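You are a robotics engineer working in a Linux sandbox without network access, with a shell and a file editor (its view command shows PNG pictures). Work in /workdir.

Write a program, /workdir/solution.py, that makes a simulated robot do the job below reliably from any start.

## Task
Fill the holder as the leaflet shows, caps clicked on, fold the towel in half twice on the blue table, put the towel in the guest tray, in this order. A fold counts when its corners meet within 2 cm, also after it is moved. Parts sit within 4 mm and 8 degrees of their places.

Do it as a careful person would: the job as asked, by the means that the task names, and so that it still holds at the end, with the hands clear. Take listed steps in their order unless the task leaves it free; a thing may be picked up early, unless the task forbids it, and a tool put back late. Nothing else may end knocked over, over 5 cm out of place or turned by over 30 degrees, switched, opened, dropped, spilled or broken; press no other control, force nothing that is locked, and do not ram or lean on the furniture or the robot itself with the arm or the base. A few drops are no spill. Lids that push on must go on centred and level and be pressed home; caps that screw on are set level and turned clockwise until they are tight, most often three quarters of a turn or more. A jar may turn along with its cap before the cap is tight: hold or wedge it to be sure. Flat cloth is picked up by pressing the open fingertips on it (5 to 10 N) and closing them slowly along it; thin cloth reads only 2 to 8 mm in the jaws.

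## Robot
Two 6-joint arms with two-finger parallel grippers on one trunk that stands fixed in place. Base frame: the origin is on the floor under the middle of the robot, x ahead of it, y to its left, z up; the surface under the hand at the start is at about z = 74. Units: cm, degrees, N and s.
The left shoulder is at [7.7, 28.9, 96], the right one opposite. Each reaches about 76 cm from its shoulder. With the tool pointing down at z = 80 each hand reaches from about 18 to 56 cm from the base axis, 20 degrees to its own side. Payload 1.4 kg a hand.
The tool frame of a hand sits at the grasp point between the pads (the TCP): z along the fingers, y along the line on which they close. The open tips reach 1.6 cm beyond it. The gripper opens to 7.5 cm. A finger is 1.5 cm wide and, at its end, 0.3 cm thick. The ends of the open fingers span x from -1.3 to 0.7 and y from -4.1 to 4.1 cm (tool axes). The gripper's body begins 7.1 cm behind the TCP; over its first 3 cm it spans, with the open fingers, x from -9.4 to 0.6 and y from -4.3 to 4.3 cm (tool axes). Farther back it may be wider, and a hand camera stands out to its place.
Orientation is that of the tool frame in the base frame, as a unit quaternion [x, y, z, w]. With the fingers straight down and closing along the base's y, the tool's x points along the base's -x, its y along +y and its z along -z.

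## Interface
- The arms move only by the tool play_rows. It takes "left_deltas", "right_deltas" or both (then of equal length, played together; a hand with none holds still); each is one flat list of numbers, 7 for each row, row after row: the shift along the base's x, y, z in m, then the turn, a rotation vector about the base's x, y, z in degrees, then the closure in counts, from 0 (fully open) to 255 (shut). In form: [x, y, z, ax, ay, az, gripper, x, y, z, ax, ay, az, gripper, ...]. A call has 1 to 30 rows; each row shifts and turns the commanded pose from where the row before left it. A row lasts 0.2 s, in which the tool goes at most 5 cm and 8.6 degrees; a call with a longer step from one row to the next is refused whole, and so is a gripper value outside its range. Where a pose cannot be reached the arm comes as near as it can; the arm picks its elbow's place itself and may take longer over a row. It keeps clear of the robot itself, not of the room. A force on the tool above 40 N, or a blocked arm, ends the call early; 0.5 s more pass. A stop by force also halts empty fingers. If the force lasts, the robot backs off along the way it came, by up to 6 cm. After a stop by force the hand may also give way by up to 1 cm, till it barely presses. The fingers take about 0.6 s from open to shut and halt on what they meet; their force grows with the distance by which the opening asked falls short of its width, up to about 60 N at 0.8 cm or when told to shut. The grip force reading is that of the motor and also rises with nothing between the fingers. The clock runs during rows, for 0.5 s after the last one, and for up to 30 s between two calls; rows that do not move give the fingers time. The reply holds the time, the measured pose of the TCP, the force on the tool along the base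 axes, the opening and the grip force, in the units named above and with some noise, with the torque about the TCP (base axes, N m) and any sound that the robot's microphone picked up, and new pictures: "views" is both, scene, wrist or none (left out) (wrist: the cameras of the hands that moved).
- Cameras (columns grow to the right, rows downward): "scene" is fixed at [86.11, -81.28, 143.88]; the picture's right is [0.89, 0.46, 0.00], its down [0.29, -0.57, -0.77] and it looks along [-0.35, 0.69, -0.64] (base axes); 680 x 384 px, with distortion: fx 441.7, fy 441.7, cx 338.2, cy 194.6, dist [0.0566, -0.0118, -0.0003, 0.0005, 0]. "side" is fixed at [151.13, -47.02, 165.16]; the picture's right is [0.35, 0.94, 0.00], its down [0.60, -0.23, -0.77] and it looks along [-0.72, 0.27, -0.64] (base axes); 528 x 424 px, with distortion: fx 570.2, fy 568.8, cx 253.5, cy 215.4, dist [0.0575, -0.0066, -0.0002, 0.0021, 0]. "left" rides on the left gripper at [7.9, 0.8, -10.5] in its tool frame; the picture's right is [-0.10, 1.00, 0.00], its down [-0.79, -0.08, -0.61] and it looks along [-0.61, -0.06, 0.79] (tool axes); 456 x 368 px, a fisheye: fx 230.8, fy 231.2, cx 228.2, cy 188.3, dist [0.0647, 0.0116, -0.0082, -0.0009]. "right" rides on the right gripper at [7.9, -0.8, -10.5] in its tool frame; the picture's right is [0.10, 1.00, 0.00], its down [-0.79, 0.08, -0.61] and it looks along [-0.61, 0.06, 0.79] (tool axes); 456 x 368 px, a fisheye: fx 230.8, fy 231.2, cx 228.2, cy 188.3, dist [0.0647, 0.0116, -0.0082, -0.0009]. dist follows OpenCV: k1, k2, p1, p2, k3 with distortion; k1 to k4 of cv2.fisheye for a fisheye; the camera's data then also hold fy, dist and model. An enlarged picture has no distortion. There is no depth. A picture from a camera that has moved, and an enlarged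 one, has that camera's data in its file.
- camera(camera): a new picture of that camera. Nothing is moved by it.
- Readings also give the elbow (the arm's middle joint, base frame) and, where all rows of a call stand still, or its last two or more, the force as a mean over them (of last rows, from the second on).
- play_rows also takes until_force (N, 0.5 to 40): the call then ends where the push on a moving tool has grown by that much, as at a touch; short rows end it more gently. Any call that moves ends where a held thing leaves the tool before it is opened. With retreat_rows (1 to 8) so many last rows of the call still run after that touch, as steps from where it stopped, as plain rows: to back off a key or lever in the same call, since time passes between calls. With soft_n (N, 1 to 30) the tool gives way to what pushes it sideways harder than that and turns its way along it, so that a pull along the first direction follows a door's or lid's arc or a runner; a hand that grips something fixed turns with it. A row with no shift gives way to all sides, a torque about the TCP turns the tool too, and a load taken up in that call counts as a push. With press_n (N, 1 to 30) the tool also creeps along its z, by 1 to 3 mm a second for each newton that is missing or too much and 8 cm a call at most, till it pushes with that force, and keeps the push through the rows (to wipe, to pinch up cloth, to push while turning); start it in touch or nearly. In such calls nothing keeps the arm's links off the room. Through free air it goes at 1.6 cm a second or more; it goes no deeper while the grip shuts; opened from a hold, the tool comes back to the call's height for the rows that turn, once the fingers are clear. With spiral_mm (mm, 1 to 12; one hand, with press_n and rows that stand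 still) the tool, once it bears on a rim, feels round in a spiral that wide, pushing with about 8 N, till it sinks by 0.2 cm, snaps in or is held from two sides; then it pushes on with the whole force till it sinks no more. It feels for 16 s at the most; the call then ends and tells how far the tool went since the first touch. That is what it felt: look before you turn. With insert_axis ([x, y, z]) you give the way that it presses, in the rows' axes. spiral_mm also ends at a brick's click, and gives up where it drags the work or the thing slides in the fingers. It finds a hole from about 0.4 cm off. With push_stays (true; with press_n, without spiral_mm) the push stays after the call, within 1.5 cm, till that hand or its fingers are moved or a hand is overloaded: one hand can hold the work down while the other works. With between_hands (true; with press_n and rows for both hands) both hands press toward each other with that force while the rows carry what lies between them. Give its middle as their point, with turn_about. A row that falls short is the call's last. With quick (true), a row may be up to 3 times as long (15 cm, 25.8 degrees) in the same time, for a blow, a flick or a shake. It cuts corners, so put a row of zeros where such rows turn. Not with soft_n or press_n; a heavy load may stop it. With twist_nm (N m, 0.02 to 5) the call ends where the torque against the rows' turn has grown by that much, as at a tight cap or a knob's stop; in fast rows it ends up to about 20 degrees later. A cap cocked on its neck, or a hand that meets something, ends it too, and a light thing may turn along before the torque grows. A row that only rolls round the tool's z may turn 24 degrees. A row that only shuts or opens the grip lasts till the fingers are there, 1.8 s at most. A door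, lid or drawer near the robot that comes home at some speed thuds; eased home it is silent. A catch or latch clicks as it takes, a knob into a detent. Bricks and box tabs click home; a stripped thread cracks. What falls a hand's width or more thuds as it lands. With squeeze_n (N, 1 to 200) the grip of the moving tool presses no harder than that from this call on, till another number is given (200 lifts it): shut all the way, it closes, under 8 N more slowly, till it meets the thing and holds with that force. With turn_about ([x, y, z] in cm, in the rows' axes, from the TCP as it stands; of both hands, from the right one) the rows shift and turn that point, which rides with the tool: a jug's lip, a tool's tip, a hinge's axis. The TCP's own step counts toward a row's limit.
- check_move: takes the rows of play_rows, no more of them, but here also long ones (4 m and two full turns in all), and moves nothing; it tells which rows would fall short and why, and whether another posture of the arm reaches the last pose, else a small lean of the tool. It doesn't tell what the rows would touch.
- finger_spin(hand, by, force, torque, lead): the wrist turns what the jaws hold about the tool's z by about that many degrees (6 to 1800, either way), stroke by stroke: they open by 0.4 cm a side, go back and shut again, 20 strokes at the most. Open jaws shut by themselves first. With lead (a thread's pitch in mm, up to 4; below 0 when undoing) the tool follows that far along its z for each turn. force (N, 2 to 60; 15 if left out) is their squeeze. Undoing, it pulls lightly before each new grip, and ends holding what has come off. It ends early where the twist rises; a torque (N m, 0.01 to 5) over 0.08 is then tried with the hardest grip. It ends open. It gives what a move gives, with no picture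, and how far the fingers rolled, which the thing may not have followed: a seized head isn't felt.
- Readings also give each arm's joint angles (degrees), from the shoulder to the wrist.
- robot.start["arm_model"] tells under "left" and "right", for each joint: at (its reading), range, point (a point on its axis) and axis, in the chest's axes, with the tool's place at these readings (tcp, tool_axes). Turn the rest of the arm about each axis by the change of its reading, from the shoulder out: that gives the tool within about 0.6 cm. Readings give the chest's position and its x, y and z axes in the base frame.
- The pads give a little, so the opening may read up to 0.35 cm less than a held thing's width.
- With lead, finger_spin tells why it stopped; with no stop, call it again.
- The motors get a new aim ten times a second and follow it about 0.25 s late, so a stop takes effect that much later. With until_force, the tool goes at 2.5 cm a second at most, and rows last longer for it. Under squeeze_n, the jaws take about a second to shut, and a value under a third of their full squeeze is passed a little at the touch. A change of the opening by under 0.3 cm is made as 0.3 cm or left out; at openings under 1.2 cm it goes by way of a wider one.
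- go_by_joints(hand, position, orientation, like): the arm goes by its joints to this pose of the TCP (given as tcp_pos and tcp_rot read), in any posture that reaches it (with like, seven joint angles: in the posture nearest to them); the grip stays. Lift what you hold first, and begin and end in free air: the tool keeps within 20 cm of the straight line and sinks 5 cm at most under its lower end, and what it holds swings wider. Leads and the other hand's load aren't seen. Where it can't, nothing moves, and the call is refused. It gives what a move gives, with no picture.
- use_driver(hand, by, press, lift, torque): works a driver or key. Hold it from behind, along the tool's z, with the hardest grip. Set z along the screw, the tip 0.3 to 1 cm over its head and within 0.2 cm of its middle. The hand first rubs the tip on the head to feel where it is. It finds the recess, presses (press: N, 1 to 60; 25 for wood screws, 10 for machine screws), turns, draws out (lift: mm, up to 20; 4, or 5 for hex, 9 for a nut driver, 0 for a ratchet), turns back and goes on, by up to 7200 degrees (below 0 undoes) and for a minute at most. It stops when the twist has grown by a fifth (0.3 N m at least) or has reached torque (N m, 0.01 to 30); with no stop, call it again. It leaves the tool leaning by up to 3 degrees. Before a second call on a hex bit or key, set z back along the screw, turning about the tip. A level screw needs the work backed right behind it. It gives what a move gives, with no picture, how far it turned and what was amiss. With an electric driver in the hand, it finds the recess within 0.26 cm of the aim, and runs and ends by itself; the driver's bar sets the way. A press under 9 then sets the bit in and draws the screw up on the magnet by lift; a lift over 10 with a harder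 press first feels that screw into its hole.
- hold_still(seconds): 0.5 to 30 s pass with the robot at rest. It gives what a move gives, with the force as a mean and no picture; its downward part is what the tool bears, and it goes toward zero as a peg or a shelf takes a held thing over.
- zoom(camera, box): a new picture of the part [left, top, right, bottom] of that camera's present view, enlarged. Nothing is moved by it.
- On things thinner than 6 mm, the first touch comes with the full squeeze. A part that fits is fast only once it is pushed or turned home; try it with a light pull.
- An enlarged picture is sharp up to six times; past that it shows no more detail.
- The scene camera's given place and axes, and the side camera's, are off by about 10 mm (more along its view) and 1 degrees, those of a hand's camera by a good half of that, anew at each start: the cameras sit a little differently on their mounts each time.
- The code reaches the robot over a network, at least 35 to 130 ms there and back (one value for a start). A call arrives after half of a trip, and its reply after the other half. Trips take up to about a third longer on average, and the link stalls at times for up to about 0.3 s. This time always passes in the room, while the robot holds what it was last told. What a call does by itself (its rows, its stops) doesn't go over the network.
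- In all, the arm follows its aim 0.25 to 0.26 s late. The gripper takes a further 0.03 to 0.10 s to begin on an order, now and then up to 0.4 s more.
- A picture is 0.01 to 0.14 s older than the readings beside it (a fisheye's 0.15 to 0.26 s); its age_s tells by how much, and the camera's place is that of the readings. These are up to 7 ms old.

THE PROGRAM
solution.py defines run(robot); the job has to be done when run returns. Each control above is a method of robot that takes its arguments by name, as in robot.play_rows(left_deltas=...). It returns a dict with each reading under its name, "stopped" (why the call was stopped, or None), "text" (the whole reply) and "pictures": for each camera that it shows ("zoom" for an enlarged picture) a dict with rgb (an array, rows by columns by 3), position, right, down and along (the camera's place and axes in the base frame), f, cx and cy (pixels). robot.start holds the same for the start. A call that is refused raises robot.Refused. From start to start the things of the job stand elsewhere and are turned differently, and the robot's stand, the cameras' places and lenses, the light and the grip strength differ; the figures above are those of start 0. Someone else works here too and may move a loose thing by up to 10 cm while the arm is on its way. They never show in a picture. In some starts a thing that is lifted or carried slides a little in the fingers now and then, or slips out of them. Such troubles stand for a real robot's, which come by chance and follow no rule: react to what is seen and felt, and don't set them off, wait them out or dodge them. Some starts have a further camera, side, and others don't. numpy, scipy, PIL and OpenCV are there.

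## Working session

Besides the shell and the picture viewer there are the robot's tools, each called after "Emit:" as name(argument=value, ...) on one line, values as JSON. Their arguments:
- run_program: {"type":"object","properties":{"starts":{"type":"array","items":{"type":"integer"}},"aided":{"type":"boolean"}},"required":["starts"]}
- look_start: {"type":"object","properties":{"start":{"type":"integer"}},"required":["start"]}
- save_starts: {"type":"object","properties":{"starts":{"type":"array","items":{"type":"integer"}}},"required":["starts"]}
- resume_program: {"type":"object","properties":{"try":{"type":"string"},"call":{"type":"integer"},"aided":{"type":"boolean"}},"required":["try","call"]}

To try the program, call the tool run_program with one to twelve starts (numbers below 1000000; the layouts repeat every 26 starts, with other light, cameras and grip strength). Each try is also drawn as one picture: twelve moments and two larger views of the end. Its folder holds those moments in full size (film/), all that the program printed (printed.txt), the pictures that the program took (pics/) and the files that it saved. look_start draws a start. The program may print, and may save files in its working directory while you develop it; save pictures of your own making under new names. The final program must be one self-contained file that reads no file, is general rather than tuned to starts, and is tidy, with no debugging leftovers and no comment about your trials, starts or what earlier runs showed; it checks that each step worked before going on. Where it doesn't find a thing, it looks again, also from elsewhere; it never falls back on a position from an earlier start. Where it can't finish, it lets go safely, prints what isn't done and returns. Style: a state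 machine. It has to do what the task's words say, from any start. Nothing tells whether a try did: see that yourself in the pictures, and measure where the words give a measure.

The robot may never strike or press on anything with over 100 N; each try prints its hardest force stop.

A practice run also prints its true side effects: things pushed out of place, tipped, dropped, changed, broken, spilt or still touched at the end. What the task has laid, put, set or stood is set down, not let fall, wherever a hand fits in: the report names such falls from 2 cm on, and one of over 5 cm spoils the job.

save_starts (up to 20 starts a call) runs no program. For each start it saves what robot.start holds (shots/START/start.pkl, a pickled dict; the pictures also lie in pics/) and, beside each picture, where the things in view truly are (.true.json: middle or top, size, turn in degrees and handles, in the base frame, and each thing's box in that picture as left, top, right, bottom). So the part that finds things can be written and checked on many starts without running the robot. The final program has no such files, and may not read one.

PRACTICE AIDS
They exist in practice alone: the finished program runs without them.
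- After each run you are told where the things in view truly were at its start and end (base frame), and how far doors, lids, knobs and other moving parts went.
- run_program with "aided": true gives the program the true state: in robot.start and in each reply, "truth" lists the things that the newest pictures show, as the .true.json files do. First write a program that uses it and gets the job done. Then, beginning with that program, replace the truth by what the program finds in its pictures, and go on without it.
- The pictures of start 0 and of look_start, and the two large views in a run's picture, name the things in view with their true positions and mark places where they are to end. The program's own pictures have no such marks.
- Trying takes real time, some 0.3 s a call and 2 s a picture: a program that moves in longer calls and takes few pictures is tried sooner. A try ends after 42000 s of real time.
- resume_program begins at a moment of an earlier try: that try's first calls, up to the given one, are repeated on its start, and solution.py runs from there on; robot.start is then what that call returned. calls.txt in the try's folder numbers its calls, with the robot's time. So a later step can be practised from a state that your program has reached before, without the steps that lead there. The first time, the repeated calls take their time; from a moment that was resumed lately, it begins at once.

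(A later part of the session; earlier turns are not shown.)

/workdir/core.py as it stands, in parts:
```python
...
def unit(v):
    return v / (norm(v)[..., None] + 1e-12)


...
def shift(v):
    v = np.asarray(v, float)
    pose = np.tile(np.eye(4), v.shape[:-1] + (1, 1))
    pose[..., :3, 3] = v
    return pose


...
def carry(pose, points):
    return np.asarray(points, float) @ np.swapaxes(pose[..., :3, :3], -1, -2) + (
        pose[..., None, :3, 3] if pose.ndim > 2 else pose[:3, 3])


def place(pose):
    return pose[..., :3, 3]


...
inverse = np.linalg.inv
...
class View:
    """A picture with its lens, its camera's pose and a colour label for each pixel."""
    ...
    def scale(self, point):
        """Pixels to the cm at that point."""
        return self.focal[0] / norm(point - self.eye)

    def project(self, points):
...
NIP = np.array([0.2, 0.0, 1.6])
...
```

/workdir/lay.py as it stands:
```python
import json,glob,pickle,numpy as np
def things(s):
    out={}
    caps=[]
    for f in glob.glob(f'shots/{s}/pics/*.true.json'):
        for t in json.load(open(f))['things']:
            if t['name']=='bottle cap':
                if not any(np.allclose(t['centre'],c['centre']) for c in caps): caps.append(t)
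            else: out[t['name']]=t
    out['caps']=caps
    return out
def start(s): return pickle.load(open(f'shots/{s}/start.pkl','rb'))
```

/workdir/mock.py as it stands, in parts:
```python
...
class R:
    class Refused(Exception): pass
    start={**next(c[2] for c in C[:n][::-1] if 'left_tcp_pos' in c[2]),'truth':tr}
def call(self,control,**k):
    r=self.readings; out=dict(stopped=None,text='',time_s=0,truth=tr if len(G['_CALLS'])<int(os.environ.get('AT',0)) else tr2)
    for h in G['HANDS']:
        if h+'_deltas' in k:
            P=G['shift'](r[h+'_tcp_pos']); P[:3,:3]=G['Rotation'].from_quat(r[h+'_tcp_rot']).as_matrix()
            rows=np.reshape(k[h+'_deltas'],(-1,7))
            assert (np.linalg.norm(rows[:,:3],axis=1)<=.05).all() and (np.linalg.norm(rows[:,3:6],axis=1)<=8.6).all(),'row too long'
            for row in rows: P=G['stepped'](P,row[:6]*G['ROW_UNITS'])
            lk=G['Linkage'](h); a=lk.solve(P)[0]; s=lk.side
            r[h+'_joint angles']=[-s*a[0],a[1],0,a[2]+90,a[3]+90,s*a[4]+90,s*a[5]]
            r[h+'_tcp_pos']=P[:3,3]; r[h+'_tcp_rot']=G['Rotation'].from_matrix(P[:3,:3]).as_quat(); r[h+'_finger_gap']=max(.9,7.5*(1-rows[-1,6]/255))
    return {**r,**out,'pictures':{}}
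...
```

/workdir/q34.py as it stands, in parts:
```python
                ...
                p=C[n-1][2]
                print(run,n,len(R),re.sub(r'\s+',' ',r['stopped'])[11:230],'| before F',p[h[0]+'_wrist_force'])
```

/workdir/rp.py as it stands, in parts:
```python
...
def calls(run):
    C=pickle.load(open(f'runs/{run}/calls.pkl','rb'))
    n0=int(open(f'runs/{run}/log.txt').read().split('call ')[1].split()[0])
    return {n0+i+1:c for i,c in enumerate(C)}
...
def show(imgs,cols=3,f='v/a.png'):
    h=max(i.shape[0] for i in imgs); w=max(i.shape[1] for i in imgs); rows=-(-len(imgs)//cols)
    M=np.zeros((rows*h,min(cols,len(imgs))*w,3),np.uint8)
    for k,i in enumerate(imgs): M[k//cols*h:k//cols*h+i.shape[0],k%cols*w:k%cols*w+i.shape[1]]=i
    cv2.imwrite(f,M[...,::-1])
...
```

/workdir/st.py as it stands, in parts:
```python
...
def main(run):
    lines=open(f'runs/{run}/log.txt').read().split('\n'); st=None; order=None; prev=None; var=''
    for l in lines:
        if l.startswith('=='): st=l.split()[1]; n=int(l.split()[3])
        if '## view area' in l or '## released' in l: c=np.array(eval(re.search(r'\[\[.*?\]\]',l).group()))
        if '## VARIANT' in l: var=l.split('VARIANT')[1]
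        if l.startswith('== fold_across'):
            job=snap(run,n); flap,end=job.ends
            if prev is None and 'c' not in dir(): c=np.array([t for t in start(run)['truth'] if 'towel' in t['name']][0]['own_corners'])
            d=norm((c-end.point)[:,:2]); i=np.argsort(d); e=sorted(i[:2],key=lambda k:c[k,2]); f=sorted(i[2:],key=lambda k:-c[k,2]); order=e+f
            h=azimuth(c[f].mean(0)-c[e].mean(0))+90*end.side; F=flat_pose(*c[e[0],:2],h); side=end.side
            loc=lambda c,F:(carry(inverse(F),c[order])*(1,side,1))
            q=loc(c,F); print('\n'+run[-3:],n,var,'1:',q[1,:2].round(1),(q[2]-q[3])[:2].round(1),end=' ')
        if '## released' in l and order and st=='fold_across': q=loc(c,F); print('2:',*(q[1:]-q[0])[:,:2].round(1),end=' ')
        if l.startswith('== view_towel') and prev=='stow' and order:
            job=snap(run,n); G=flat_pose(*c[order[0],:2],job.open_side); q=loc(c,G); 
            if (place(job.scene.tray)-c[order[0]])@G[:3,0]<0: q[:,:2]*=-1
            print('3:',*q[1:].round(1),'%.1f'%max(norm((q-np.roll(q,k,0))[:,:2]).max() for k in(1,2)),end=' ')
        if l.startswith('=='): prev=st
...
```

View /workdir/runs/115_start299/film.png

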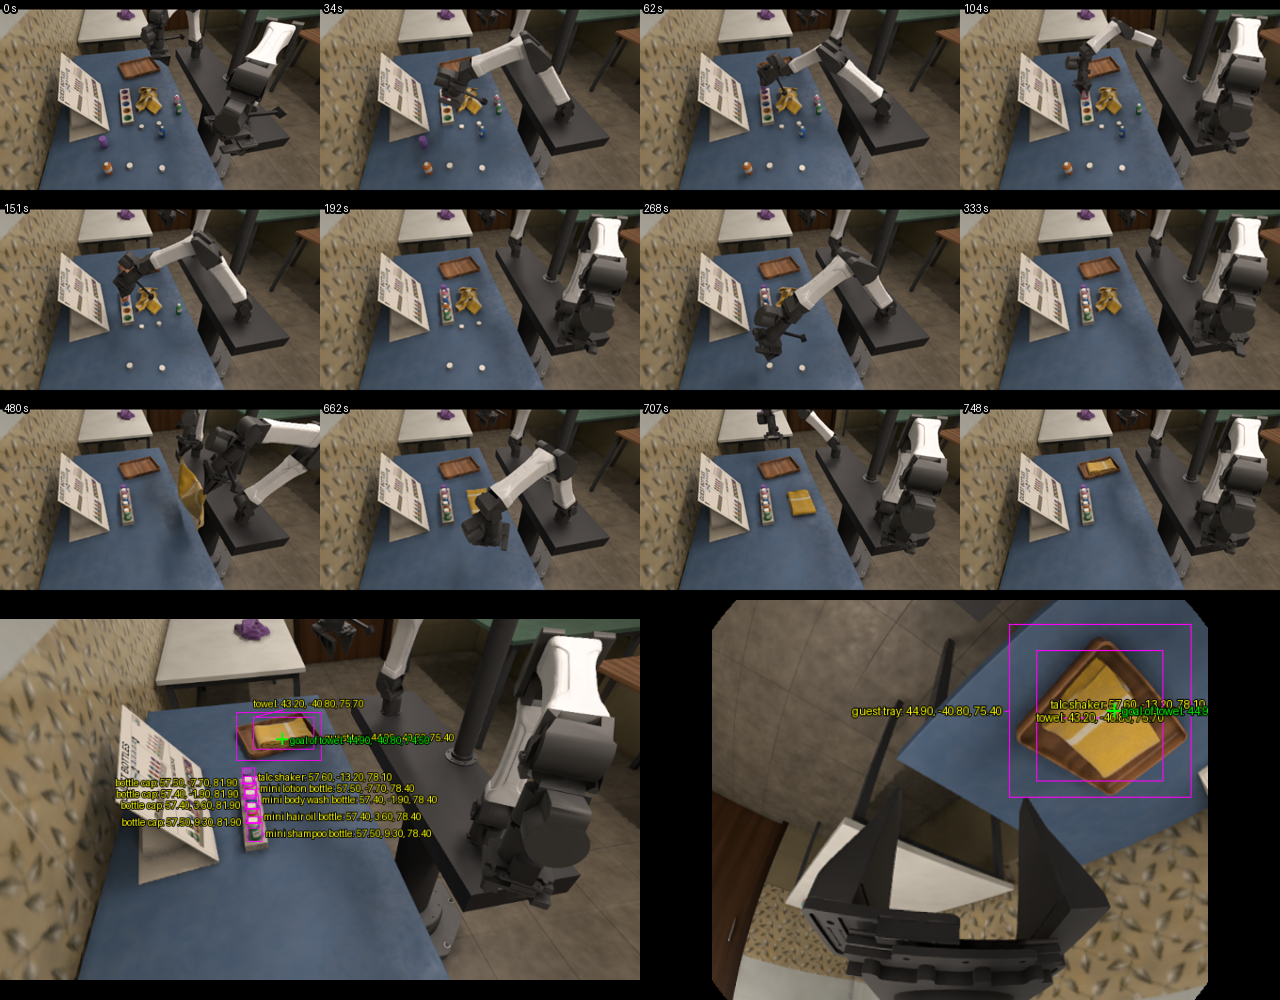

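```bash
cd /workdir && cp -r src src_115 && cp solution.py solution_115.py && cat > cd.py <<'E'
import numpy as np,sys
np.set_printoptions(precision=1,suppress=True,legacy='1.25')
R=[]
for l in sys.stdin:
    s,r=l.split(' ',1); m,c,yaw=eval(r); c=np.array(c); D=lambda i,j:round(float(np.hypot(*(c[i]-c[j])[:2])),2)
    x=np.array([np.cos(np.radians(yaw)),np.sin(np.radians(yaw))]); y=np.array([-x[1],x[0]]); v=np.array(m[:2])-c[:,:2].mean(0)
    A=np.c_[x*np.sign(v@x),-y*np.sign(v@y)]; d=c[:,2].argmax(); o=[d^1,3-(d^1),3-d,d]; q=(c[o,:2]-c[o[0],:2])@A; R.append(q[1:].ravel())
    print(s,'L%d'%(int(s)%26),'adj',max(D(0,3),D(1,2),D(0,1),D(2,3)),'diag',max(D(0,2),D(1,3)),'b c d',*q[1:],'z',c[o,2]-74,'a from middle',(c[o[0],:2]-m[:2])@A)
print(np.mean(R,0),np.std(R,0))
E
cat > ends115.txt <<'E'
295 [48.1, -32.3],[[36.9, -30.0, 74.9], [36.6, -30.0, 75.8], [37.8, -29.1, 76.9], [37.7, -29.5, 74.8]],-67
296 [49.3, -39.2],[[38.0, -37.1, 74.9], [37.8, -37.5, 75.6], [39.2, -36.5, 77.1], [38.9, -36.7, 74.8]],-67
297 [73.7, -20.2],[[63.6, -26.2, 75.0], [63.4, -25.5, 74.8], [65.1, -23.7, 74.9], [63.7, -25.0, 76.5]],-36
298 [53.8, -38.4],[[43.5, -33.5, 75.7], [43.5, -33.0, 74.9], [44.5, -32.2, 74.9], [44.5, -33.2, 76.8]],-92
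299 [43.2, -40.8],[[33.3, -35.8, 76.2], [34.6, -35.9, 74.8], [32.9, -35.8, 74.8], [32.2, -36.2, 75.1]],-78
300 [73.2, -26.0],[[61.9, -29.1, 75.1], [62.8, -30.0, 74.9], [62.8, -29.1, 74.8], [62.3, -28.3, 76.6]],-43
301 [71.2, -21.5],[[61.0, -27.5, 74.9], [62.0, -28.2, 75.6], [62.5, -26.9, 77.1], [61.5, -26.6, 74.8]],-36
302 [74.5, -30.5],[[63.9, -33.5, 77.1], [63.7, -33.2, 76.5], [63.9, -32.8, 75.7], [64.5, -32.3, 78.2]],-45
303 [72.1, -28.0],[[64.6, -36.1, 74.8], [64.5, -35.7, 76.6], [65.2, -37.2, 75.8], [64.7, -37.0, 75.1]],-19
304 [38.5, -28.5],[[43.9, -38.5, 75.2], [43.1, -39.0, 75.9], [42.4, -39.1, 76.8], [42.9, -38.3, 74.8]],-117
305 [37.4, -33.9],[[28.8, -26.5, 75.1], [28.3, -26.5, 76.0], [29.4, -26.7, 77.0], [29.6, -26.9, 74.8]],-94
306 [55.3, -42.9],[[48.1, -34.7, 74.8], [48.4, -35.0, 77.4], [47.1, -34.8, 75.8], [46.9, -35.0, 74.9]],-105
E
python cd.py < ends115.txt; cat x8.py; cat variants.txt; cat resume.txt | tail -5
```

```text
295 L9 adj 1.5 diag 1.27 b c d [0.1 0.9] [0.  1.2] [-0.3 -0.2] z [0.8 0.9 1.8 2.9] a from middle [-6.6  8.5]
296 L10 adj 1.72 diag 1.36 b c d [0. 1.] [0.3 1.3] [-0.1 -0.4] z [0.8 0.9 1.6 3.1] a from middle [-6.4  8.6]
297 L11 adj 2.48 diag 2.92 b c d [-0.3  2.5] [0.3 2.9] [-0.4  1.9] z [0.9 0.8 1.  2.5] a from middle [-4.9  7.9]
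298 L12 adj 1.28 diag 1.64 b c d [0.8 1. ] [1.3 1. ] [ 1. -0.] z [0.9 0.9 1.7 2.8] a from middle [-5.9  9.5]
299 L13 adj 1.7 diag 2.42 b c d [-0.5  1.6] [-0.2  2.4] [-0.4  1.3] z [0.8 0.8 1.1 2.2] a from middle [-6.6  7.4]
300 L14 adj 1.27 diag 1.77 b c d [0.6 0.7] [-0.7  0.6] [-0.9 -0.2] z [0.8 0.9 1.1 2.6] a from middle [-5.5  9.4]
301 L15 adj 1.39 diag 1.68 b c d [0.1 1. ] [1.3 1. ] [ 1.  -0.3] z [0.8 0.9 1.6 3.1] a from middle [-4.8  9.8]
302 L16 adj 1.34 diag 1.2 b c d [0.1 0.4] [0.5 0.5] [ 0.1 -0.8] z [1.7 2.5 3.1 4.2] a from middle [-5.9  9.1]
303 L17 adj 1.66 diag 1.32 b c d [0.4 0.8] [0.9 0.8] [-0.2 -0.3] z [0.8 1.1 1.8 2.6] a from middle [-4.5 10.1]
304 L18 adj 1.02 diag 1.62 b c d [0.3 1. ] [-0.5  0.5] [-0.9 -0.1] z [0.8 1.2 1.9 2.8] a from middle [-6.7  8.4]
305 L19 adj 1.12 diag 1.36 b c d [-0.3  0.8] [-0.3  1.3] [-0.2  0.2] z [0.8 1.1 2.  3. ] a from middle [-6.4  8.3]
306 L20 adj 1.32 diag 1.5 b c d [0.6 1.1] [0.4 0.9] [ 0.2 -0.4] z [0.8 0.9 1.8 3.4] a from middle [-6.1  9.1]
[ 0.2  1.1  0.3  1.2 -0.1  0. ] [0.4 0.5 0.6 0.7 0.6 0.7]
V=dict(edge='end',along=5.0,op=7.4,lean=26,rest=1.2,press=12.,drag=.6,clear=1.,down=40,h=1.3,open=4.,sq=200,tray=0,tilt=None,run=.85,hang=35)
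class BlindPinch(Pinch):
    def aim(self): pass
def shot(job,c,half,tag):
    cam=job.link.fixed_cameras[0]; v=_TR[cam]=_TR.get(cam) or View(job.link.picture(cam))
    px=v.project(c); s=half*v.scale(c); box=np.clip(np.r_[px-s,px+s],0,np.r_[v.size,v.size])
    cv2.imwrite('z%04d_%s.png'%(ncall(),tag),job.link.call('zoom',camera=cam,box=[int(b) for b in box])['pictures']['zoom']['rgb'][...,::-1])
def spy(arm,c,half,tag):
    v=View(arm.link.picture(arm.hand)); px=v.project(c); s=half*v.scale(c); box=np.clip(np.r_[px-s,px+s],0,np.r_[v.size,v.size])
    if min(box[2:]-box[:2])>15: cv2.imwrite('z%04d_%s.png'%(ncall(),tag),arm.link.call('zoom',camera=arm.hand,box=[int(b) for b in box])['pictures']['zoom']['rgb'][...,::-1])
def offsets(tag,K,o):
    q=carry(inverse(K.pose),TC()[o])*(1,K.side,1)
    print(tag,'%.1f/%.1f'%(norm((q-np.roll(q,1,0))[:,:2]).max(),norm((q-np.roll(q,2,0))[:,:2]).max()),'a',q[0].round(1),'bcd',*(q[1:]-q[0]*(1,1,0)).round(1))
def main(robot):
    job,state=resumed(robot); arms=job.arms
    lines=open('/workdir/variants.txt').read().strip().split('\n'); mine=[l for l in lines if l.startswith(str(_START))][0]; lines.remove(mine)
    open('/workdir/variants.txt','w').write('\n'.join(lines)+'\n')
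    V.update(eval('dict(%s)'%mine[4:])); print(mine); exec(V.get('code',''),globals())
    K=job.ends[1]; s=K.side; shot(job,carry(K.pose,[6,-s*6,0]),12,'before'); o=np.argsort(TC()[:,2]); K=Corner(flat_pose(*TC()[o[0],:2],K.heading),s); offsets('0',K,o)
    global STACK_GRIP,LIFT_STACK,LAY_STACK,release,take_hold
    STACK_GRIP=EdgeGrip(4,V['along'],V['op'],V['lean'],V['rest'],V['press'],V['drag'],V['clear'],V.get('floor',-.3),15)
    LIFT_STACK,LAY_STACK=carry_strokes(STACK_GRIP); exec(V.get('post',''),globals())
    th,rl,G=take_hold,release,{}
    def take_hold(p):
        th(p); print(p.arm.hand,'gap',p.arm.gap,'nip',(carry(inverse(K.pose),nip_of(p.arm))*(1,s,1)).round(1)); offsets('p',K,o)
    def release(arms,op):
        arm=arms[0]; C=G['C']=_sys._getframe(1).f_locals['corner']; P=_sys._getframe(1).f_locals['poses']
        shot(job,place(job.scene.tray),15,'laid'); offsets('l',C,o)
        if 'rel' in V:
            at=lambda r:C.frames(LAY_STACK[-1:]+(*r[:4],0))[0]@inverse(C.frames(LAY_STACK[-1:])[0])@P[-1]
            R=np.r_[[[0,0,0,0,0]],V['rel']]; R=np.concatenate([np.linspace(a,b,6)[1:] for a,b in zip(R[:-1],R[1:])])
            r=arm.link.play({arm:arm.rows(np.concatenate([[arm.command],arm.linkage.tool(arm.aim_for(np.array([at(r) for r in R])))]),R[:,4])})
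            if r['stopped']: print(r['stopped'][:70])
            arm.rise(1.5)
        else: rl(arms,V['open'])
        shot(job,place(job.scene.tray),15,'free'); offsets('F',C,o)
    arm,st=take_stack(arms,job.ends[1]); print('tilt',TILTS[st]); lay_stack(arm,s,st)
    arm.look(); arm.park()
def keep(*a): pass
def carry_strokes(grip):
    aside = V.get('skew',1.6) * (6.7 - grip.along)
    lift = stroke(grip.along + aside * np.array([0, 0.1, 0.3, 0.6]), -grip.hem - np.array([0, 3, 8, 12]), [5, 11, 18, 25],
                  grip.lean, [10, 15, EASY, EASY])
    left = np.array([1, 0.955, 0.85, 0.715, 0.57, 0.36, 0.17, 0])
    lay = stroke(grip.along + aside * np.minimum(1.15 * left, 1), -V.get('end',2) - V.get('runup',20) * left, [25.5, 21.5, 19.5, 17, 14, 9.5, 5.2, 1.3],
                 np.linspace(V['hang'], V['down'], 8), [EASY] + [8] * 6 + [FIRM])
    return np.r_[grip.start, lift], lay

064_start170/snap/777.pkl
058_start107/snap/396.pkl
080_start218/snap/359.pkl:380
080_start222/snap/333.pkl:333
093_start258/snap/446.pkl:446
```

```bash
cd /workdir && cat q35.py; python q35.py stow 114 | awk '!s[$0]++' | cut -c1-250
```

```text
import glob,re,sys
for run in sorted(sum((glob.glob('runs/%s_*'%a) for a in sys.argv[2:]),[])):
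    L=open(run+'/log.txt').read().split('\n'); st=None
    for i,l in enumerate(L):
        if l.startswith('=='): st=l.split()[1]
        if 'nip_hem' in l and st==sys.argv[1]:
            j=max(k for k in range(i-6,i) if 'squeeze_n' in L[k])
            F=lambda s:re.search(r'F(\[.*?\])',s).group(1)
            mv=next((re.search(r'moved (\[.*?\])',x).group(1) for x in L[i:i+8] if 'sight_corner' in x),'')
            sq=lambda s:re.sub(r'\s+',' ',s).replace('[ ','[')
            print(run[-3:],sq(F(L[j])),sq(F(L[j+1])),'STOP' if 'stopped' in L[j+1] else '',sq(re.sub(r'calls \d+|stray.*?\]|\d: ','',l[23:])),sq(mv))
271 [-1.1 0.8 12.4] [-0.7 -3.6 13.2]   right gap 0.94 52.9 nip [3. -0.3 0.1] tilt 35 side -1 {[3.3, 2.4, 3.9], [2.6, 0.9, 0.7], [3.8, 1.4, 1.5], [3.9, 1.6, 2.0]} 
271 [0.9 1.4 11.5] [-0.7 -1. 13.6]   right gap 1.15 44.1 nip [2.9 -1.8 0.1] tilt 35 side -1 {[2.6, -0.4, 0.9], [2.8, 0.8, 2.3], [1.9, 0.8, 4.0], [2.4, -0.7, 0.6]} 
272 [0.8 1. 11.3] [-1.6 -4.3 16.5]   right gap 1.28 44.7 nip [3. -1.1 0.1] tilt 12 side -1 {[1.2, 0.4, 0.9], [1.0, 1.5, 2.7], [0.3, 0.1, 3.8], [1.2, -0.2, 0.3]} 
272 [-0.6 2.5 13.5] [-0.8 -0.6 12.1]   right gap 1.21 47.9 nip [3.1 -1.1 0.1] tilt 13 side -1 {[1.3, 0.6, 1.8], [1.5, -0.0, 1.0], [1.3, -0.3, 0.3], [1.3, 0.7, 3.7]} 
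272 [2.3 1.1 16. ] [-0.9 -2.2 15.3]   right gap 1.17 49.9 nip [3.1 -1.4 0.1] tilt 12 side -1 {[1.1, 0.3, 1.8], [1.1, -0.2, 1.1], [0.5, -0.3, 0.2], [2.1, 0.9, 4.1]} 
272 [0.4 2. 11.4] [0.4 0.7 10.3]   right gap 1.1 49.9 nip [3.4 -3.5 1. ] tilt 13 side -1 {[1.0, -3.3, 4.1], [1.6, -2.3, 1.6], [1.9, -2.4, 2.6], [1.6, -2.1, 3.9]} 
274 [-1.5 -0.5 15.2] [-1.1 -1.2 14.2]   right gap 1.17 59.4 nip [3.5 -1.5 0.4] tilt 35 side -1 {[2.0, -0.2, 3.3], [2.1, -1.4, 0.3], [2.6, -0.9, 0.9], [2.7, -0.3, 1.8]} 
274 [-1.6 0.8 13.3] [-2.3 -2.8 14.9]   right gap 1.06 53.3 nip [3.2 -0.9 0.4] tilt 35 side -1 {[2.6, -0.9, 0.3], [2.5, 0.5, 3.2], [3.4, 0.0, 1.7], [3.1, -0.5, 0.8]} 
276 [-0.3 0.6 12. ] [-0.7 -2.1 14.3]   right gap 1.07 55.1 nip [3.3 -1.6 0.2] tilt 28 side -1 {[2.1, -0.3, 1.6], [1.9, -0.8, 0.8], [1.4, -1.2, 0.3], [1.4, 0.7, 4.0]} 
276 [-0.5 -0.4 15.8] [-0.5 -0.4 12.8]   right gap 1.04 57.1 nip [3.3 -1.3 0.2] tilt 28 side -1 {[1.6, -1.1, 0.5], [1.2, 0.1, 3.2], [1.8, 0.1, 1.9], [1.2, -0.6, 0.9]} 
276 [-2.7 -0.1 13.8] [-0.7 0.3 13.5]   right gap 0.96 59.8 nip [3.1 -1.1 0.3] tilt 28 side -1 {[0.9, 0.0, 3.3], [1.4, -0.7, 0.4], [1.4, -0.2, 1.6], [1.5, 0.6, 2.9]} 
278 [-1.1 1.8 9.5] [0.6 -1.9 13.4]   right gap 1.22 52.9 nip [3.1 -1.5 0. ] tilt 5 side -1 {[1.0, -1.0, 0.3], [1.7, 0.0, 4.6], [1.7, 0.8, 3.4], [1.5, -0.6, 0.5]} 
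279 [-0.6 0.4 17.4] [-2.4 -12.4 26.5]   right gap 1.21 48.0 nip [3.3 -0.7 0.2] tilt 13 side -1 {[1.3, 1.0, 1.7], [1.5, 0.5, 1.1], [1.4, 0.3, 0.4], [2.0, 1.7, 3.9]} 
279 [-0.2 0.8 13.4] [0.4 -3.2 16.2]   right gap 1.21 47.1 nip [3.3 -1.9 0.1] tilt 6 side -1 {[1.4, -0.6, 1.0], [1.1, 1.1, 1.7], [0.4, 0.5, 4.5], [1.3, -0.6, 0.5]} 
282 [-1.1 0.4 12. ] [1. -2.5 13.1]   right gap 1.26 46.9 nip [3.5 -0.9 0.2] tilt -9 side -1 {[2.4, 2.0, 3.0], [1.7, 0.8, 0.7], [1.3, -0.1, 0.9], [1.7, 0.7, 3.5]} 
282 [-1. 0.5 15. ] [0.6 -0.5 13.1]   right gap 1.29 45.0 nip [3.3 -1.4 0.2] tilt -2 side -1 {[0.8, 0.4, 3.6], [1.8, 0.4, 0.3], [1.3, 0.9, 0.9], [1.7, 1.2, 1.6]} 
282 [-0.5 0.7 12.6] [0.5 -1.4 14.7]   right gap 1.19 43.9 nip [3.3 -1.3 0.1] tilt -2 side -1 {[1.2, 0.6, 3.9], [1.4, -0.0, 0.2], [1.5, 0.4, 1.1], [1.3, 1.2, 2.0]} 
282 [0.5 0.9 14.3] [0. -1.8 13.4]   right gap 1.23 48.7 nip [3.3 -1.5 0.1] tilt -3 side -1 {[1.0, -0.6, 0.3], [2.0, 0.1, 4.0], [1.5, 1.2, 3.6], [1.6, 0.1, 0.7]} 
284 [0.1 0.7 11.3] [0.7 -0.4 14.3]   right gap 1.18 53.7 nip [3.3 -1.3 -0.1] tilt -9 side -1 {[2.0, 0.3, 4.0], [1.8, -0.1, 0.2], [1.7, 0.2, 1.1], [2.6, 0.6, 1.1]} 
284 [-0.4 1.1 11.5] [0.4 1.1 12.5]   right gap 1.22 52.5 nip [3.2 -1.4 -0.1] tilt -2 side -1 {[1.4, -0.6, 0.3], [2.3, -0.9, 4.1], [2.6, 1.0, 3.7], [1.6, -0.1, 1.1]} 
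284 [0.4 1.8 13.6] [0.2 0.2 12.7]   right gap 1.07 54.9 nip [3.4 -1.4 0. ] tilt -9 side -1 {[1.8, -0.2, 0.2], [3.0, -0.3, 4.1], [2.3, 0.4, 4.0], [2.7, -0.2, 0.8]} 
284 [0.5 2.4 11.5] [1.2 -1.3 13.5]   right gap 1.18 55.0 nip [3.4 -1.3 0.1] tilt -9 side -1 {[1.6, -0.4, 0.3], [1.9, -0.5, 4.9], [2.0, 0.7, 2.0], [2.1, -0.2, 0.9]} 
286 [-0.7 0.2 13.8] [0.2 -1. 13.5]   right gap 1.19 56.4 nip [3. -1.5 0.1] tilt 35 side -1 {[2.3, -0.3, 1.0], [2.6, 0.9, 2.4], [2.1, 0.1, 3.1], [2.2, -0.7, 0.5]} 
286 [-1.7 0.9 13. ] [1.5 -1. 14.4]   right gap 0.94 60.3 nip [3. -1. 0.1] tilt 35 side -1 {[3.1, 0.5, 1.6], [2.9, -0.0, 0.9], [2.8, -0.4, 0.6], [2.5, 1.3, 3.4]} 
286 [-1.5 0.8 13.9] [-1.1 -0.5 13.4]   right gap 1.08 59.3 nip [3. -2.1 0.1] tilt 34 side -1 {[2.8, -1.1, 1.1], [2.1, -0.4, 1.9], [1.5, 0.3, 4.0], [2.8, -1.5, 0.7]} 
290 [-1.8 0.9 13.5] [-1. -2.9 15.2]   left gap 1.15 49.9 nip [3.1 -0.7 0.3] tilt 35 side -1 {[0.6, 0.7, 3.2], [0.7, -0.3, 0.2], [0.9, 0.3, 1.0], [0.7, 1.1, 2.0]} 
290 [-2. 0.7 14.7] [1.2 -0.6 13. ]   left gap 1.13 50.0 nip [3.3 -1.3 0.2] tilt 27 side -1 {[1.0, 0.3, 3.2], [1.6, -0.8, 0.3], [1.7, 0.6, 2.3], [1.0, 1.6, 3.5]} 
293 [-2. -0.4 15. ] [-1.1 -2.9 14.8]   right gap 1.05 54.0 nip [3.4 -1.3 0.4] tilt 28 side -1 {[2.2, -1.6, 0.3], [1.6, 0.1, 3.6], [2.0, 0.5, 3.4], [2.8, -1.2, 1.2]} 
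293 [-0.4 0.8 13.1] [-0.8 -2.8 14.3]   right gap 1.21 58.2 nip [2.8 -1.5 0.3] tilt 27 side -1 {[2.6, -1.6, 0.8], [0.8, -0.6, 2.2], [1.2, 0.6, 5.0], [1.9, -1.9, 0.5]} 
293 [-1. 0.7 12.7] [-0.1 -0.6 13. ]   right gap 1.16 58.8 nip [3. -2.1 0.2] tilt 27 side -1 {[1.4, -2.2, 1.3], [2.2, -2.7, 0.7], [1.6, -2.9, 0.4], [0.9, -1.0, 3.5]} 
293 [-1.3 0.6 12.8] [0.1 -0.9 13.8]   right gap 1.09 53.6 nip [3.3 -1.6 0.3] tilt 35 side -1 {[2.3, -0.6, 4.0], [2.0, -2.3, 0.5], [1.6, -1.7, 1.2], [2.1, -1.2, 2.0]} 
294 [-2.9 3.8 16.9] [-1. -1.6 13. ]   left gap 1.09 57.9 nip [3.6 -1.2 0.4] tilt 44 side -1 {[2.5, 1.0, 3.9], [2.3, -1.2, 0.3], [2.4, -0.7, 1.0], [2.4, 0.3, 2.1]} 
294 [-2.1 3.4 15.7] [0.7 -0.4 13. ]   left gap 0.94 58.3 nip [3.6 -1.7 0.3] tilt 43 side -1 {[2.0, 0.6, 3.6], [2.5, -1.1, 1.4], [2.0, -1.7, 0.5], [2.2, 0.3, 4.1]} 
294 [-1.8 2.6 15.3] [-1.6 0.9 15.2]   left gap 1.07 54.5 nip [3.6 -1.8 0.3] tilt 35 side -1 {[2.4, 0.2, 3.9], [2.6, -1.5, 0.8], [2.3, -0.9, 1.5], [2.0, -0.1, 2.5]} 
294 [-4.9 5.7 21.5] [-6.6 -0.3 15.3]   left gap 0.24 58.1 nip [2.9 0.7 0.1] tilt 44 side -1 {[2.5, 0.3, 0.2], [3.3, -0.2, 2.3], [3.9, 0.6, 1.4], [3.0, 0.5, 0.6]} 
```

```bash
cd /workdir && cat > q39.py <<'E'
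from rp import *
import json
def views(run,last=7):
    fs=sorted(glob.glob(f'runs/{run}/pics/*.json'),key=lambda f:int(os.path.basename(f).split('_')[0]))
    for f in [f for f in fs if 'true' not in f][-last:]:
        p=json.load(open(f)); p['rgb']=cv2.imread(f[:-4]+'png')[...,::-1].copy(); yield os.path.basename(f),View(p)
E_={l.split()[0]:eval(l.split(' ',1)[1]) for l in open('ends115.txt')}
ims=[]
for s in sys.argv[1:]:
    c=np.mean(E_[s][1],0)*.6+.4*np.r_[E_[s][0],76]
    for n,v in views('115_start'+s,4):
        px=v.project(c); h=13*v.scale(c); M=np.array([[150/h,0,150-px[0]*150/h],[0,150/h,150-px[1]*150/h]])
        im=cv2.warpAffine(np.clip(v.image*1.3,0,255).astype(np.uint8),M,(300,300),flags=cv2.INTER_CUBIC); cv2.putText(im,s+' '+n[:-5],(3,14),0,.5,(255,255,255),1); ims.append(im)
show(ims,4)
E
python q39.py 297 299 295 306
```

```text
(no output)
```

View /workdir/v/a.png

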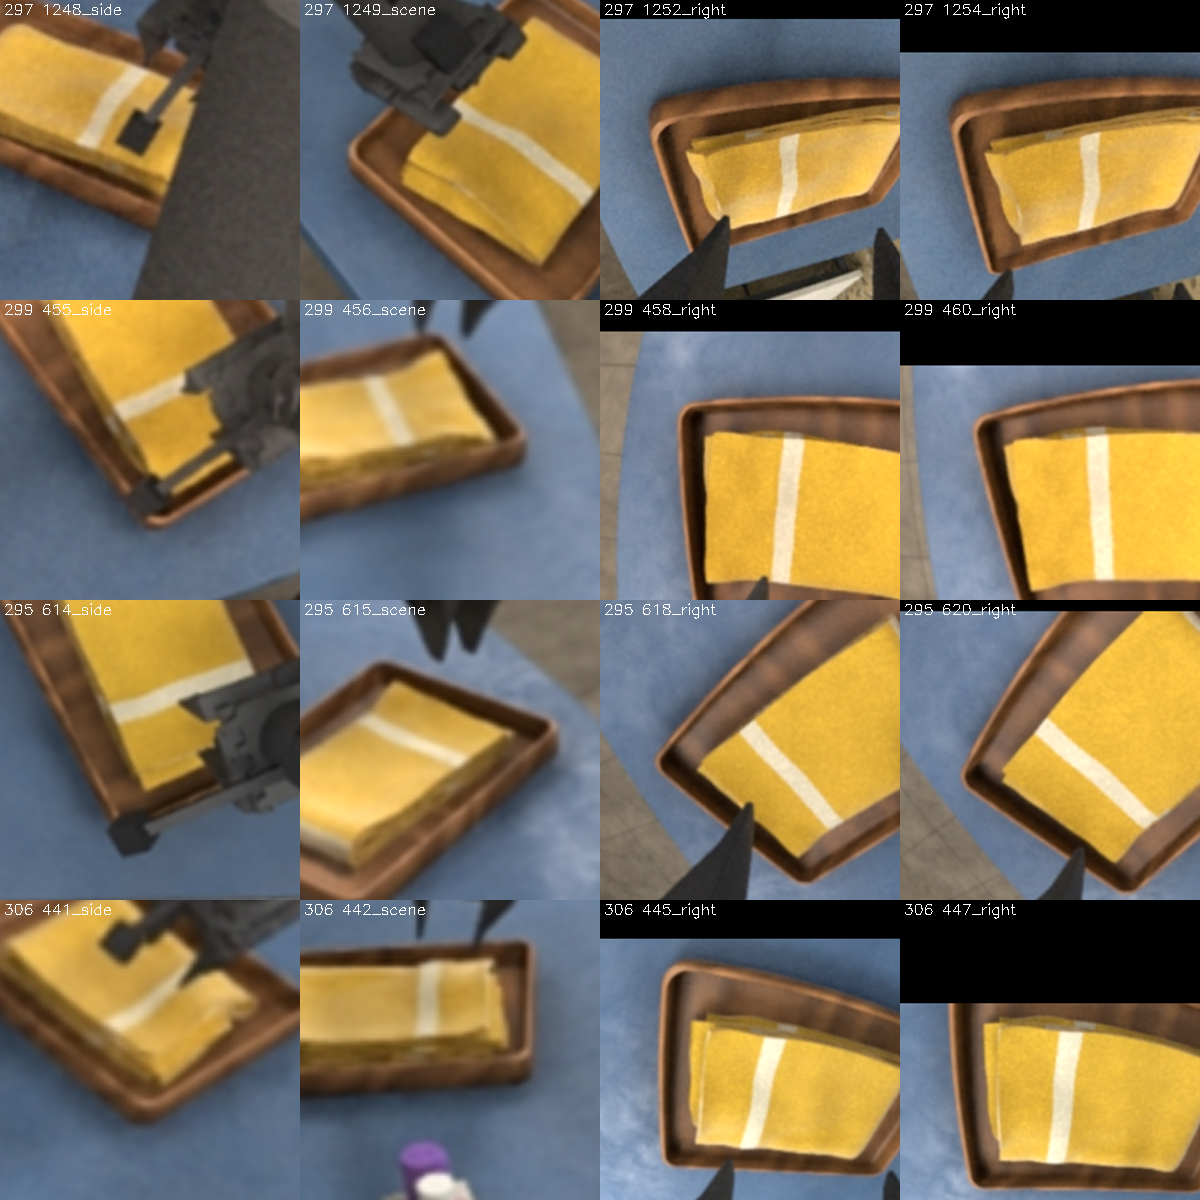

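```bash
cd /workdir && cat > q40.py <<'E'
from rp import *
import re
np.set_printoptions(precision=1,floatmode='fixed')
out=[]
for r in sorted(sum((glob.glob(f'runs/{a}_*') for a in sys.argv[1:]),[])):
    run=r[5:]; C=calls(run); L=open(r+'/log.txt').read().split('\n'); st=None
    def T(n): return np.array([t for t in C[n][2]['truth'] if 'towel' in t['name']][0]['own_corners'])
    def P(n,h):
        p=shift(C[n][2][h+'_tcp_pos']); p[:3,:3]=Rotation.from_quat(C[n][2][h+'_tcp_rot']).as_matrix(); return p@shift(NIP)
    for i,l in enumerate(L):
        if l.startswith('== stow'):
            j=next(k for k in range(i+1,len(L)) if L[k].startswith('=='))
            N=lambda w:[int(x.split()[0]) for x in L[i:j] if w in x and x[0].isdigit()]
            try:
                th,ls,rl=N('take_hold>take_hold'),N('lay_stack>sweep'),N('release>release'); h=[x for x in L[i:j] if 'nip_hem' in x][0].split()[4]
                o=np.argsort(T(th[-2]-1)[:,2]); ph=[th[-1],ls[-2],ls[-1]]
                loc=[carry(inverse(P(n,h)),T(n)[o]) for n in ph]
                def flat(n,m):
                    y=unit(P(m,h)[:3,1]*(1,1,0)); return -(T(n)[o]-place(P(m,h)))@y
                f0=flat(th[-2]-1,th[-1]); fp=flat(th[-1],th[-1]); fl=flat(ls[-1],ls[-1]); fo=flat(rl[0],ls[-1]); ff=flat(rl[0]+1,ls[-1])
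                sh=(ff[1:]-ff[0])-(f0[1:]-f0[0])
                out.append((sh.mean(),run[-3:],th[-1],'tool z a',-np.array([q[0,2] for q in loc]),'b',-np.array([q[1,2] for q in loc]),'d',-np.array([q[3,2] for q in loc]),'| before',f0[:1],'pinch',fp[:1],'laid',fl,'open',fo[:1],'free',ff,'h',(T(ls[-1])[o,2]-74.5)[:1]))
            except Exception as e: pass
for o in sorted(out,key=lambda o:o[0]): print('%.1f'%o[0],re.sub(r'\[ ','[',re.sub(r' +',' ',' '.join(map(str,o[1:])))))
E
python q40.py 114
```

```text
0.2 271 582 tool z a [0.7 0.1 0.6] b [0.7 0.2 0.7] d [3.0 2.5 2.8] | before [-0.4] pinch [0.5] laid [0.2 0.6 0.8 1.2] open [1.9] free [3.8 4.1 4.3 3.4] h [2.5]
0.2 284 1041 tool z a [0.8 -1.7 -1.7] b [1.5 -0.8 -0.7] d [4.3 2.2 2.2] | before [1.0] pinch [2.1] laid [1.7 1.7 2.2 0.9] open [3.2] free [3.6 4.4 4.4 3.8] h [1.2]
0.2 284 867 tool z a [0.9 -1.6 -1.7] b [1.4 -0.8 -0.7] d [3.8 2.0 2.1] | before [1.1] pinch [2.4] laid [1.8 1.6 1.6 1.1] open [2.3] free [3.2 4.5 4.1 3.9] h [1.0]
0.2 272 854 tool z a [0.7 -0.3 0.1] b [1.3 0.6 1.1] d [4.0 3.2 3.6] | before [0.7] pinch [1.5] laid [1.1 1.1 1.4 1.4] open [3.0] free [3.5 4.7 4.7 4.1] h [1.5]
0.3 282 460 tool z a [1.0 0.4 0.2] b [1.4 1.1 0.9] d [3.6 3.2 3.1] | before [0.3] pinch [0.8] laid [0.4 1.1 1.5 0.1] open [2.4] free [2.6 3.1 3.4 2.1] h [1.8]
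0.3 290 309 tool z a [0.7 1.0 0.7] b [1.3 1.7 1.5] d [3.1 3.3 3.0] | before [0.1] pinch [0.4] laid [0.3 0.6 1.1 0.6] open [2.8] free [3.3 4.1 4.2 2.9] h [1.7]
0.5 293 924 tool z a [0.8 0.8 0.2] b [1.8 1.7 1.6] d [3.7 3.6 3.3] | before [1.2] pinch [0.2] laid [0.5 0.6 1.1 1.1] open [2.7] free [3.8 4.3 4.7 3.8] h [1.4]
0.5 286 611 tool z a [0.8 -0.1 -0.1] b [1.2 0.6 0.8] d [2.8 2.2 2.2] | before [1.2] pinch [0.2] laid [0.0 0.4 1.1 0.4] open [2.1] free [3.5 3.8 4.0 2.7] h [1.4]
0.6 282 888 tool z a [1.0 0.1 -0.1] b [2.0 1.1 1.0] d [4.3 4.0 3.9] | before [0.6] pinch [1.3] laid [0.9 1.2 1.4 0.1] open [2.4] free [2.5 3.5 3.6 3.1] h [1.0]
0.7 274 761 tool z a [1.0 1.0 0.7] b [1.4 1.4 1.5] d [3.6 3.6 3.6] | before [1.0] pinch [0.5] laid [0.7 0.7 1.2 1.0] open [3.1] free [3.5 4.3 4.5 3.7] h [1.4]
0.8 284 725 tool z a [0.8 -1.2 -1.2] b [1.7 -0.3 -0.2] d [3.5 1.8 1.9] | before [1.6] pinch [2.0] laid [1.1 1.4 1.9 0.5] open [2.6] free [3.7 4.6 4.6 3.7] h [1.7]
0.8 284 437 tool z a [0.9 -1.7 -1.8] b [1.7 -0.6 -0.7] d [4.0 1.7 1.9] | before [1.5] pinch [2.4] laid [1.6 1.8 1.9 0.8] open [3.1] free [3.2 3.8 5.0 3.6] h [1.0]
0.8 294 445 tool z a [0.7 0.7 0.2] b [1.3 1.3 1.2] d [3.6 3.5 3.1] | before [0.8] pinch [0.0] laid [1.3 1.0 1.6 1.7] open [2.1] free [4.0 5.0 5.5 4.8] h [1.0]
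0.8 272 680 tool z a [0.3 -0.4 -0.2] b [1.0 0.3 0.8] d [3.4 2.7 3.2] | before [1.1] pinch [1.1] laid [0.8 0.9 1.3 1.0] open [3.2] free [4.4 5.1 5.3 4.3] h [1.6]
0.9 282 711 tool z a [1.4 0.5 0.3] b [2.2 1.7 1.5] d [4.0 3.7 3.5] | before [1.0] pinch [1.9] laid [1.2 1.6 1.7 0.6] open [3.1] free [3.4 4.3 4.4 3.2] h [1.4]
0.9 274 994 tool z a [0.6 0.5 0.4] b [0.8 0.9 0.9] d [3.2 3.3 3.2] | before [0.8] pinch [0.4] laid [0.3 0.6 1.1 1.1] open [1.5] free [3.7 3.8 4.7 3.4] h [1.7]
0.9 290 871 tool z a [0.2 0.5 0.3] b [2.3 2.1 1.8] d [3.2 3.2 3.1] | before [1.2] pinch [0.4] laid [0.2 1.0 1.7 0.8] open [2.3] free [3.4 3.9 4.5 3.1] h [2.0]
1.0 276 436 tool z a [0.7 1.2 0.9] b [1.1 1.3 1.2] d [4.4 4.6 4.2] | before [1.3] pinch [0.2] laid [0.3 0.4 0.8 1.2] open [0.8] free [3.6 4.2 4.7 3.5] h [2.4]
1.0 272 1040 tool z a [0.6 -0.2 0.1] b [1.5 0.8 1.4] d [2.7 2.2 2.6] | before [2.9] pinch [2.1] laid [1.0 1.1 2.1 0.8] open [2.5] free [2.5 3.7 4.3 2.8] h [1.9]
1.0 279 597 tool z a [1.0 1.3 0.9] b [1.7 2.1 1.9] d [4.5 4.8 4.6] | before [0.4] pinch [1.0] laid [0.9 1.1 1.5 1.5] open [3.2] free [3.9 4.7 4.6 3.9] h [1.3]
1.1 293 556 tool z a [0.8 0.6 0.6] b [0.9 0.8 0.8] d [5.7 5.5 5.2] | before [1.5] pinch [0.6] laid [0.5 0.8 1.5 1.8] open [2.4] free [4.2 5.2 5.0 4.9] h [1.9]
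1.1 272 418 tool z a [0.4 -0.4 -0.1] b [1.3 0.5 1.0] d [3.3 2.5 3.0] | before [1.1] pinch [1.3] laid [0.8 1.3 1.9 0.8] open [3.1] free [3.5 4.6 4.6 3.4] h [1.5]
1.1 278 754 tool z a [1.1 0.5 0.6] b [1.4 1.3 1.3] d [4.9 4.9 4.9] | before [1.6] pinch [2.0] laid [1.3 1.8 1.8 1.2] open [2.7] free [3.1 4.3 4.3 4.1] h [1.3]
1.2 282 1169 tool z a [0.9 0.4 0.2] b [1.6 1.1 1.0] d [4.2 3.9 3.9] | before [0.8] pinch [1.0] laid [0.5 1.2 1.6 0.5] open [2.1] free [2.4 3.6 3.4 2.9] h [1.4]
1.2 279 823 tool z a [1.1 1.4 1.3] b [1.5 2.1 1.9] d [5.0 5.4 5.3] | before [1.7] pinch [1.2] laid [1.4 1.3 2.7 1.3] open [3.0] free [4.3 4.9 5.6 4.3] h [2.0]
1.2 271 863 tool z a [0.7 -0.0 0.1] b [0.9 0.3 0.7] d [3.8 3.3 3.4] | before [1.5] pinch [0.4] laid [0.2 0.6 1.0 1.2] open [2.3] free [3.5 4.2 4.3 3.9] h [1.8]
1.3 294 850 tool z a [0.9 0.9 0.8] b [1.8 1.9 1.8] d [3.8 3.7 3.4] | before [1.7] pinch [0.5] laid [1.0 1.4 1.9 1.7] open [3.3] free [5.0 5.9 6.1 5.0] h [1.9]
1.3 294 644 tool z a [1.1 1.2 1.3] b [1.5 1.6 1.5] d [3.9 3.7 3.4] | before [1.5] pinch [0.1] laid [0.9 1.2 2.4 1.9] open [2.5] free [3.6 5.0 5.0 4.7] h [2.0]
1.4 293 359 tool z a [0.9 0.8 0.4] b [1.5 1.3 1.3] d [4.4 4.3 3.9] | before [1.1] pinch [0.7] laid [0.6 0.9 2.0 1.4] open [1.4] free [2.6 3.8 4.0 3.8] h [1.8]
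1.7 286 758 tool z a [0.3 0.1 0.3] b [0.6 0.3 0.4] d [3.1 2.7 2.7] | before [0.4] pinch [-0.0] laid [0.0 0.2 0.5 0.9] open [1.9] free [2.1 4.0 4.2 3.6] h [2.9]
1.8 286 932 tool z a [0.4 -0.1 0.0] b [0.8 0.4 0.7] d [4.1 3.6 3.7] | before [2.0] pinch [0.1] laid [-0.0 0.3 0.7 0.9] open [2.3] free [3.0 4.1 4.4 3.6] h [1.9]
1.8 276 1088 tool z a [0.7 1.1 0.8] b [1.8 2.1 1.8] d [3.4 3.6 3.2] | before [0.5] pinch [0.3] laid [0.4 0.6 1.2 0.7] open [1.4] free [1.6 2.9 3.6 2.4] h [1.9]
2.4 293 718 tool z a [0.8 0.8 1.0] b [0.8 0.8 0.9] d [4.3 4.2 3.9] | before [2.2] pinch [0.2] laid [0.7 0.7 1.0 1.6] open [1.3] free [2.3 3.9 4.3 3.9] h [2.4]
2.4 276 912 tool z a [0.7 0.8 0.3] b [1.5 1.6 1.3] d [3.5 3.8 3.5] | before [0.9] pinch [0.1] laid [-0.0 0.5 0.8 0.9] open [0.5] free [1.8 4.1 4.3 3.2] h [1.9]
2.4 294 1048 tool z a [0.1 0.1 -0.0] b [0.1 0.0 -0.2] d [0.6 19.8 7.2] | before [-0.7] pinch [-0.2] laid [0.4 0.6 3.5 4.5] open [0.6] free [0.6 0.6 3.5 4.5] h [1.1]
```

```bash
cd /workdir && tail -36 runs/115_start299/calls.txt | tr '\n' ';'; ./lw 114_start276 900 925 150; ls runs/115_start299/pics | sort -n | tail -24 | tr '\n' ' '
```

```text
379 683.0 s camera;380 684.8 s play_rows;381 686.2 s play_rows;382 687.9 s play_rows;383 689.7 s play_rows;384 691.2 s play_rows;385 696.8 s play_rows;386 701.4 s play_rows;387 701.4 s camera;388 703.6 s play_rows;389 703.6 s camera;390 706.9 s play_rows;391 707.0 s camera;392 707.1 s camera;393 707.2 s camera;394 712.2 s play_rows;395 712.3 s camera;396 713.8 s play_rows;397 715.1 s play_rows;398 716.9 s play_rows;399 721.4 s play_rows;400 725.2 s play_rows;401 731.6 s play_rows;402 731.6 s camera;403 731.8 s camera;404 731.9 s camera;405 736.9 s play_rows;406 739.2 s play_rows;407 741.6 s play_rows;408 741.7 s camera;409 741.8 s camera;410 743.7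 s play_rows;411 743.8 s camera;412 745.1 s play_rows;413 745.2 s camera;414 747.8 s play_rows;900 camera right _look2>look>picture
901 t1806 look_at>travel 8  r [ 49.97 -23.13  99.97] F[-2.6 -0.2 -2.4] gap 7.48/0.1 
902 camera right _look2>look>picture
  ## view area 266 views 2 -> stow [[53.1, -20.7, 74.3], [52.2, -19.8, 76.1], [53.4, -20.5, 75.5], [52.9, -21.0, 74.9]] open 0.26 d03,12 0.4 1.4 01,23
  ## box [13.5 20.5 12.9] tray -34.0
== stow call 902 real 4010
903 t1809 look_at>travel 8  r [ 62.14 -42.67  95.25] F[-3.5  1.5 -1. ] gap 7.48/0.2 
904 camera right _look2>look>picture
905 camera side look_at_tray>fixed_views>picture
906 camera scene look_at_tray>fixed_views>picture
907 t1815 hover>travel 9  r [ 54.87 -18.67  86.29] F[2.7 0.5 0.3] gap 6.47/0.0 
908 camera right _look2>look>picture
      sight_corner ## right score 0.96 moved [-0.7 -0.6  1. ] {0: [1.1, -0.3, 0.3], 1: [1.1, -1.6, 2.1], 2: [1.4, -0.2, 1.5], 3: [0.7, -0.2, 0.9]} 
909 t1817 take_hold>hover>line 4  r [ 52.97 -18.77  80.43] F[-0.4 -0.4  0.3] gap 6.47/0.0 
910 t1818 take_hold>hover>approach 4  r [ 53.11 -18.72  78.32] F[-0.6 -0.7 -0.6] gap 6.47/0.1 
911 t1820 take_stack>take_hold>take_hold 6 {'squeeze_n': 200} r [ 52.88 -18.75  75.95] F[-0.5 -0.4 15.8] gap 6.44/0.1 
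912 t1824 take_stack>take_hold>take_hold 16  r [ 54.   -19.72  75.67] F[-0.5 -0.4 12.8] gap 1.04/57.1 
      nip_hem ## op 6.5 right calls 6 gap 1.04 57.1 stray [-0.1  0.1] nip [ 3.3 -1.3  0.2] tilt 28 side -1 {0: [1.6, -1.1, 0.5], 1: [1.2, 0.1, 3.2], 2
913 t1828 take_stack>sweep>sweep 16  r [45.75 -4.94 99.68] F[-0.4 -0.6 -0.4] gap 0.96/51.7 
914 t1837 lay_stack>sweep>sweep 27  r [ 82.57 -23.9   97.5 ] F[-1.8 -0.1  0. ] gap 0.87/47.7 
915 camera right _look2>look>picture
916 camera side lay_stack>fixed_views>picture
917 camera scene lay_stack>fixed_views>picture
918 t1842 lay_stack>sweep>sweep 22  r [ 67.44 -33.24  78.03] F[-3.2  1.   0.9] gap 0.84/45.7 
919 t1845 lay_stack>release>release 6  r [ 66.47 -33.48  76.84] F[0.3 0.1 1.4] gap 3.97/0.3 
920 t1847 release>rise>line 9  r [ 66.21 -33.42  86.01] F[-0.6  0.3 -0.1] gap 3.97/0.0 
  ## released [[66.0, -33.6, 74.9], [64.5, -34.1, 76.5], [64.2, -35.3, 75.9], [63.9, -34.7, 75.1]] open 0.25 d03,12 2.4 1.2 01,23 1.6 0.7 02,13 2.5 0.
      release 
== view_towel call 920 real 4231
921 camera side survey_towel>fixed_views>picture
922 camera scene survey_towel>fixed_views>picture
923 t1850 look_at>travel 8  r [ 57.91 -38.1   95.3 ] F[ 2.  -2.1 -0.1] gap 7.48/0.1 
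924 camera right _look2>look>picture
925 t1852 look_at>travel 7  r [ 68.64 -32.32  88.35] F[-4.5  0.   0.1] gap 7.48/0.1 
436_right.json 436_right.png 438_right.json 438_right.png 439_side.json 439_side.png 440_scene.json 440_scene.png 442_right.json 442_right.png 449_right.json 449_right.png 450_side.json 450_side.png 451_scene.json 451_scene.png 455_side.json 455_side.png 456_scene.json 456_scene.png 458_right.json 458_right.png 460_right.json 460_right.png 
```

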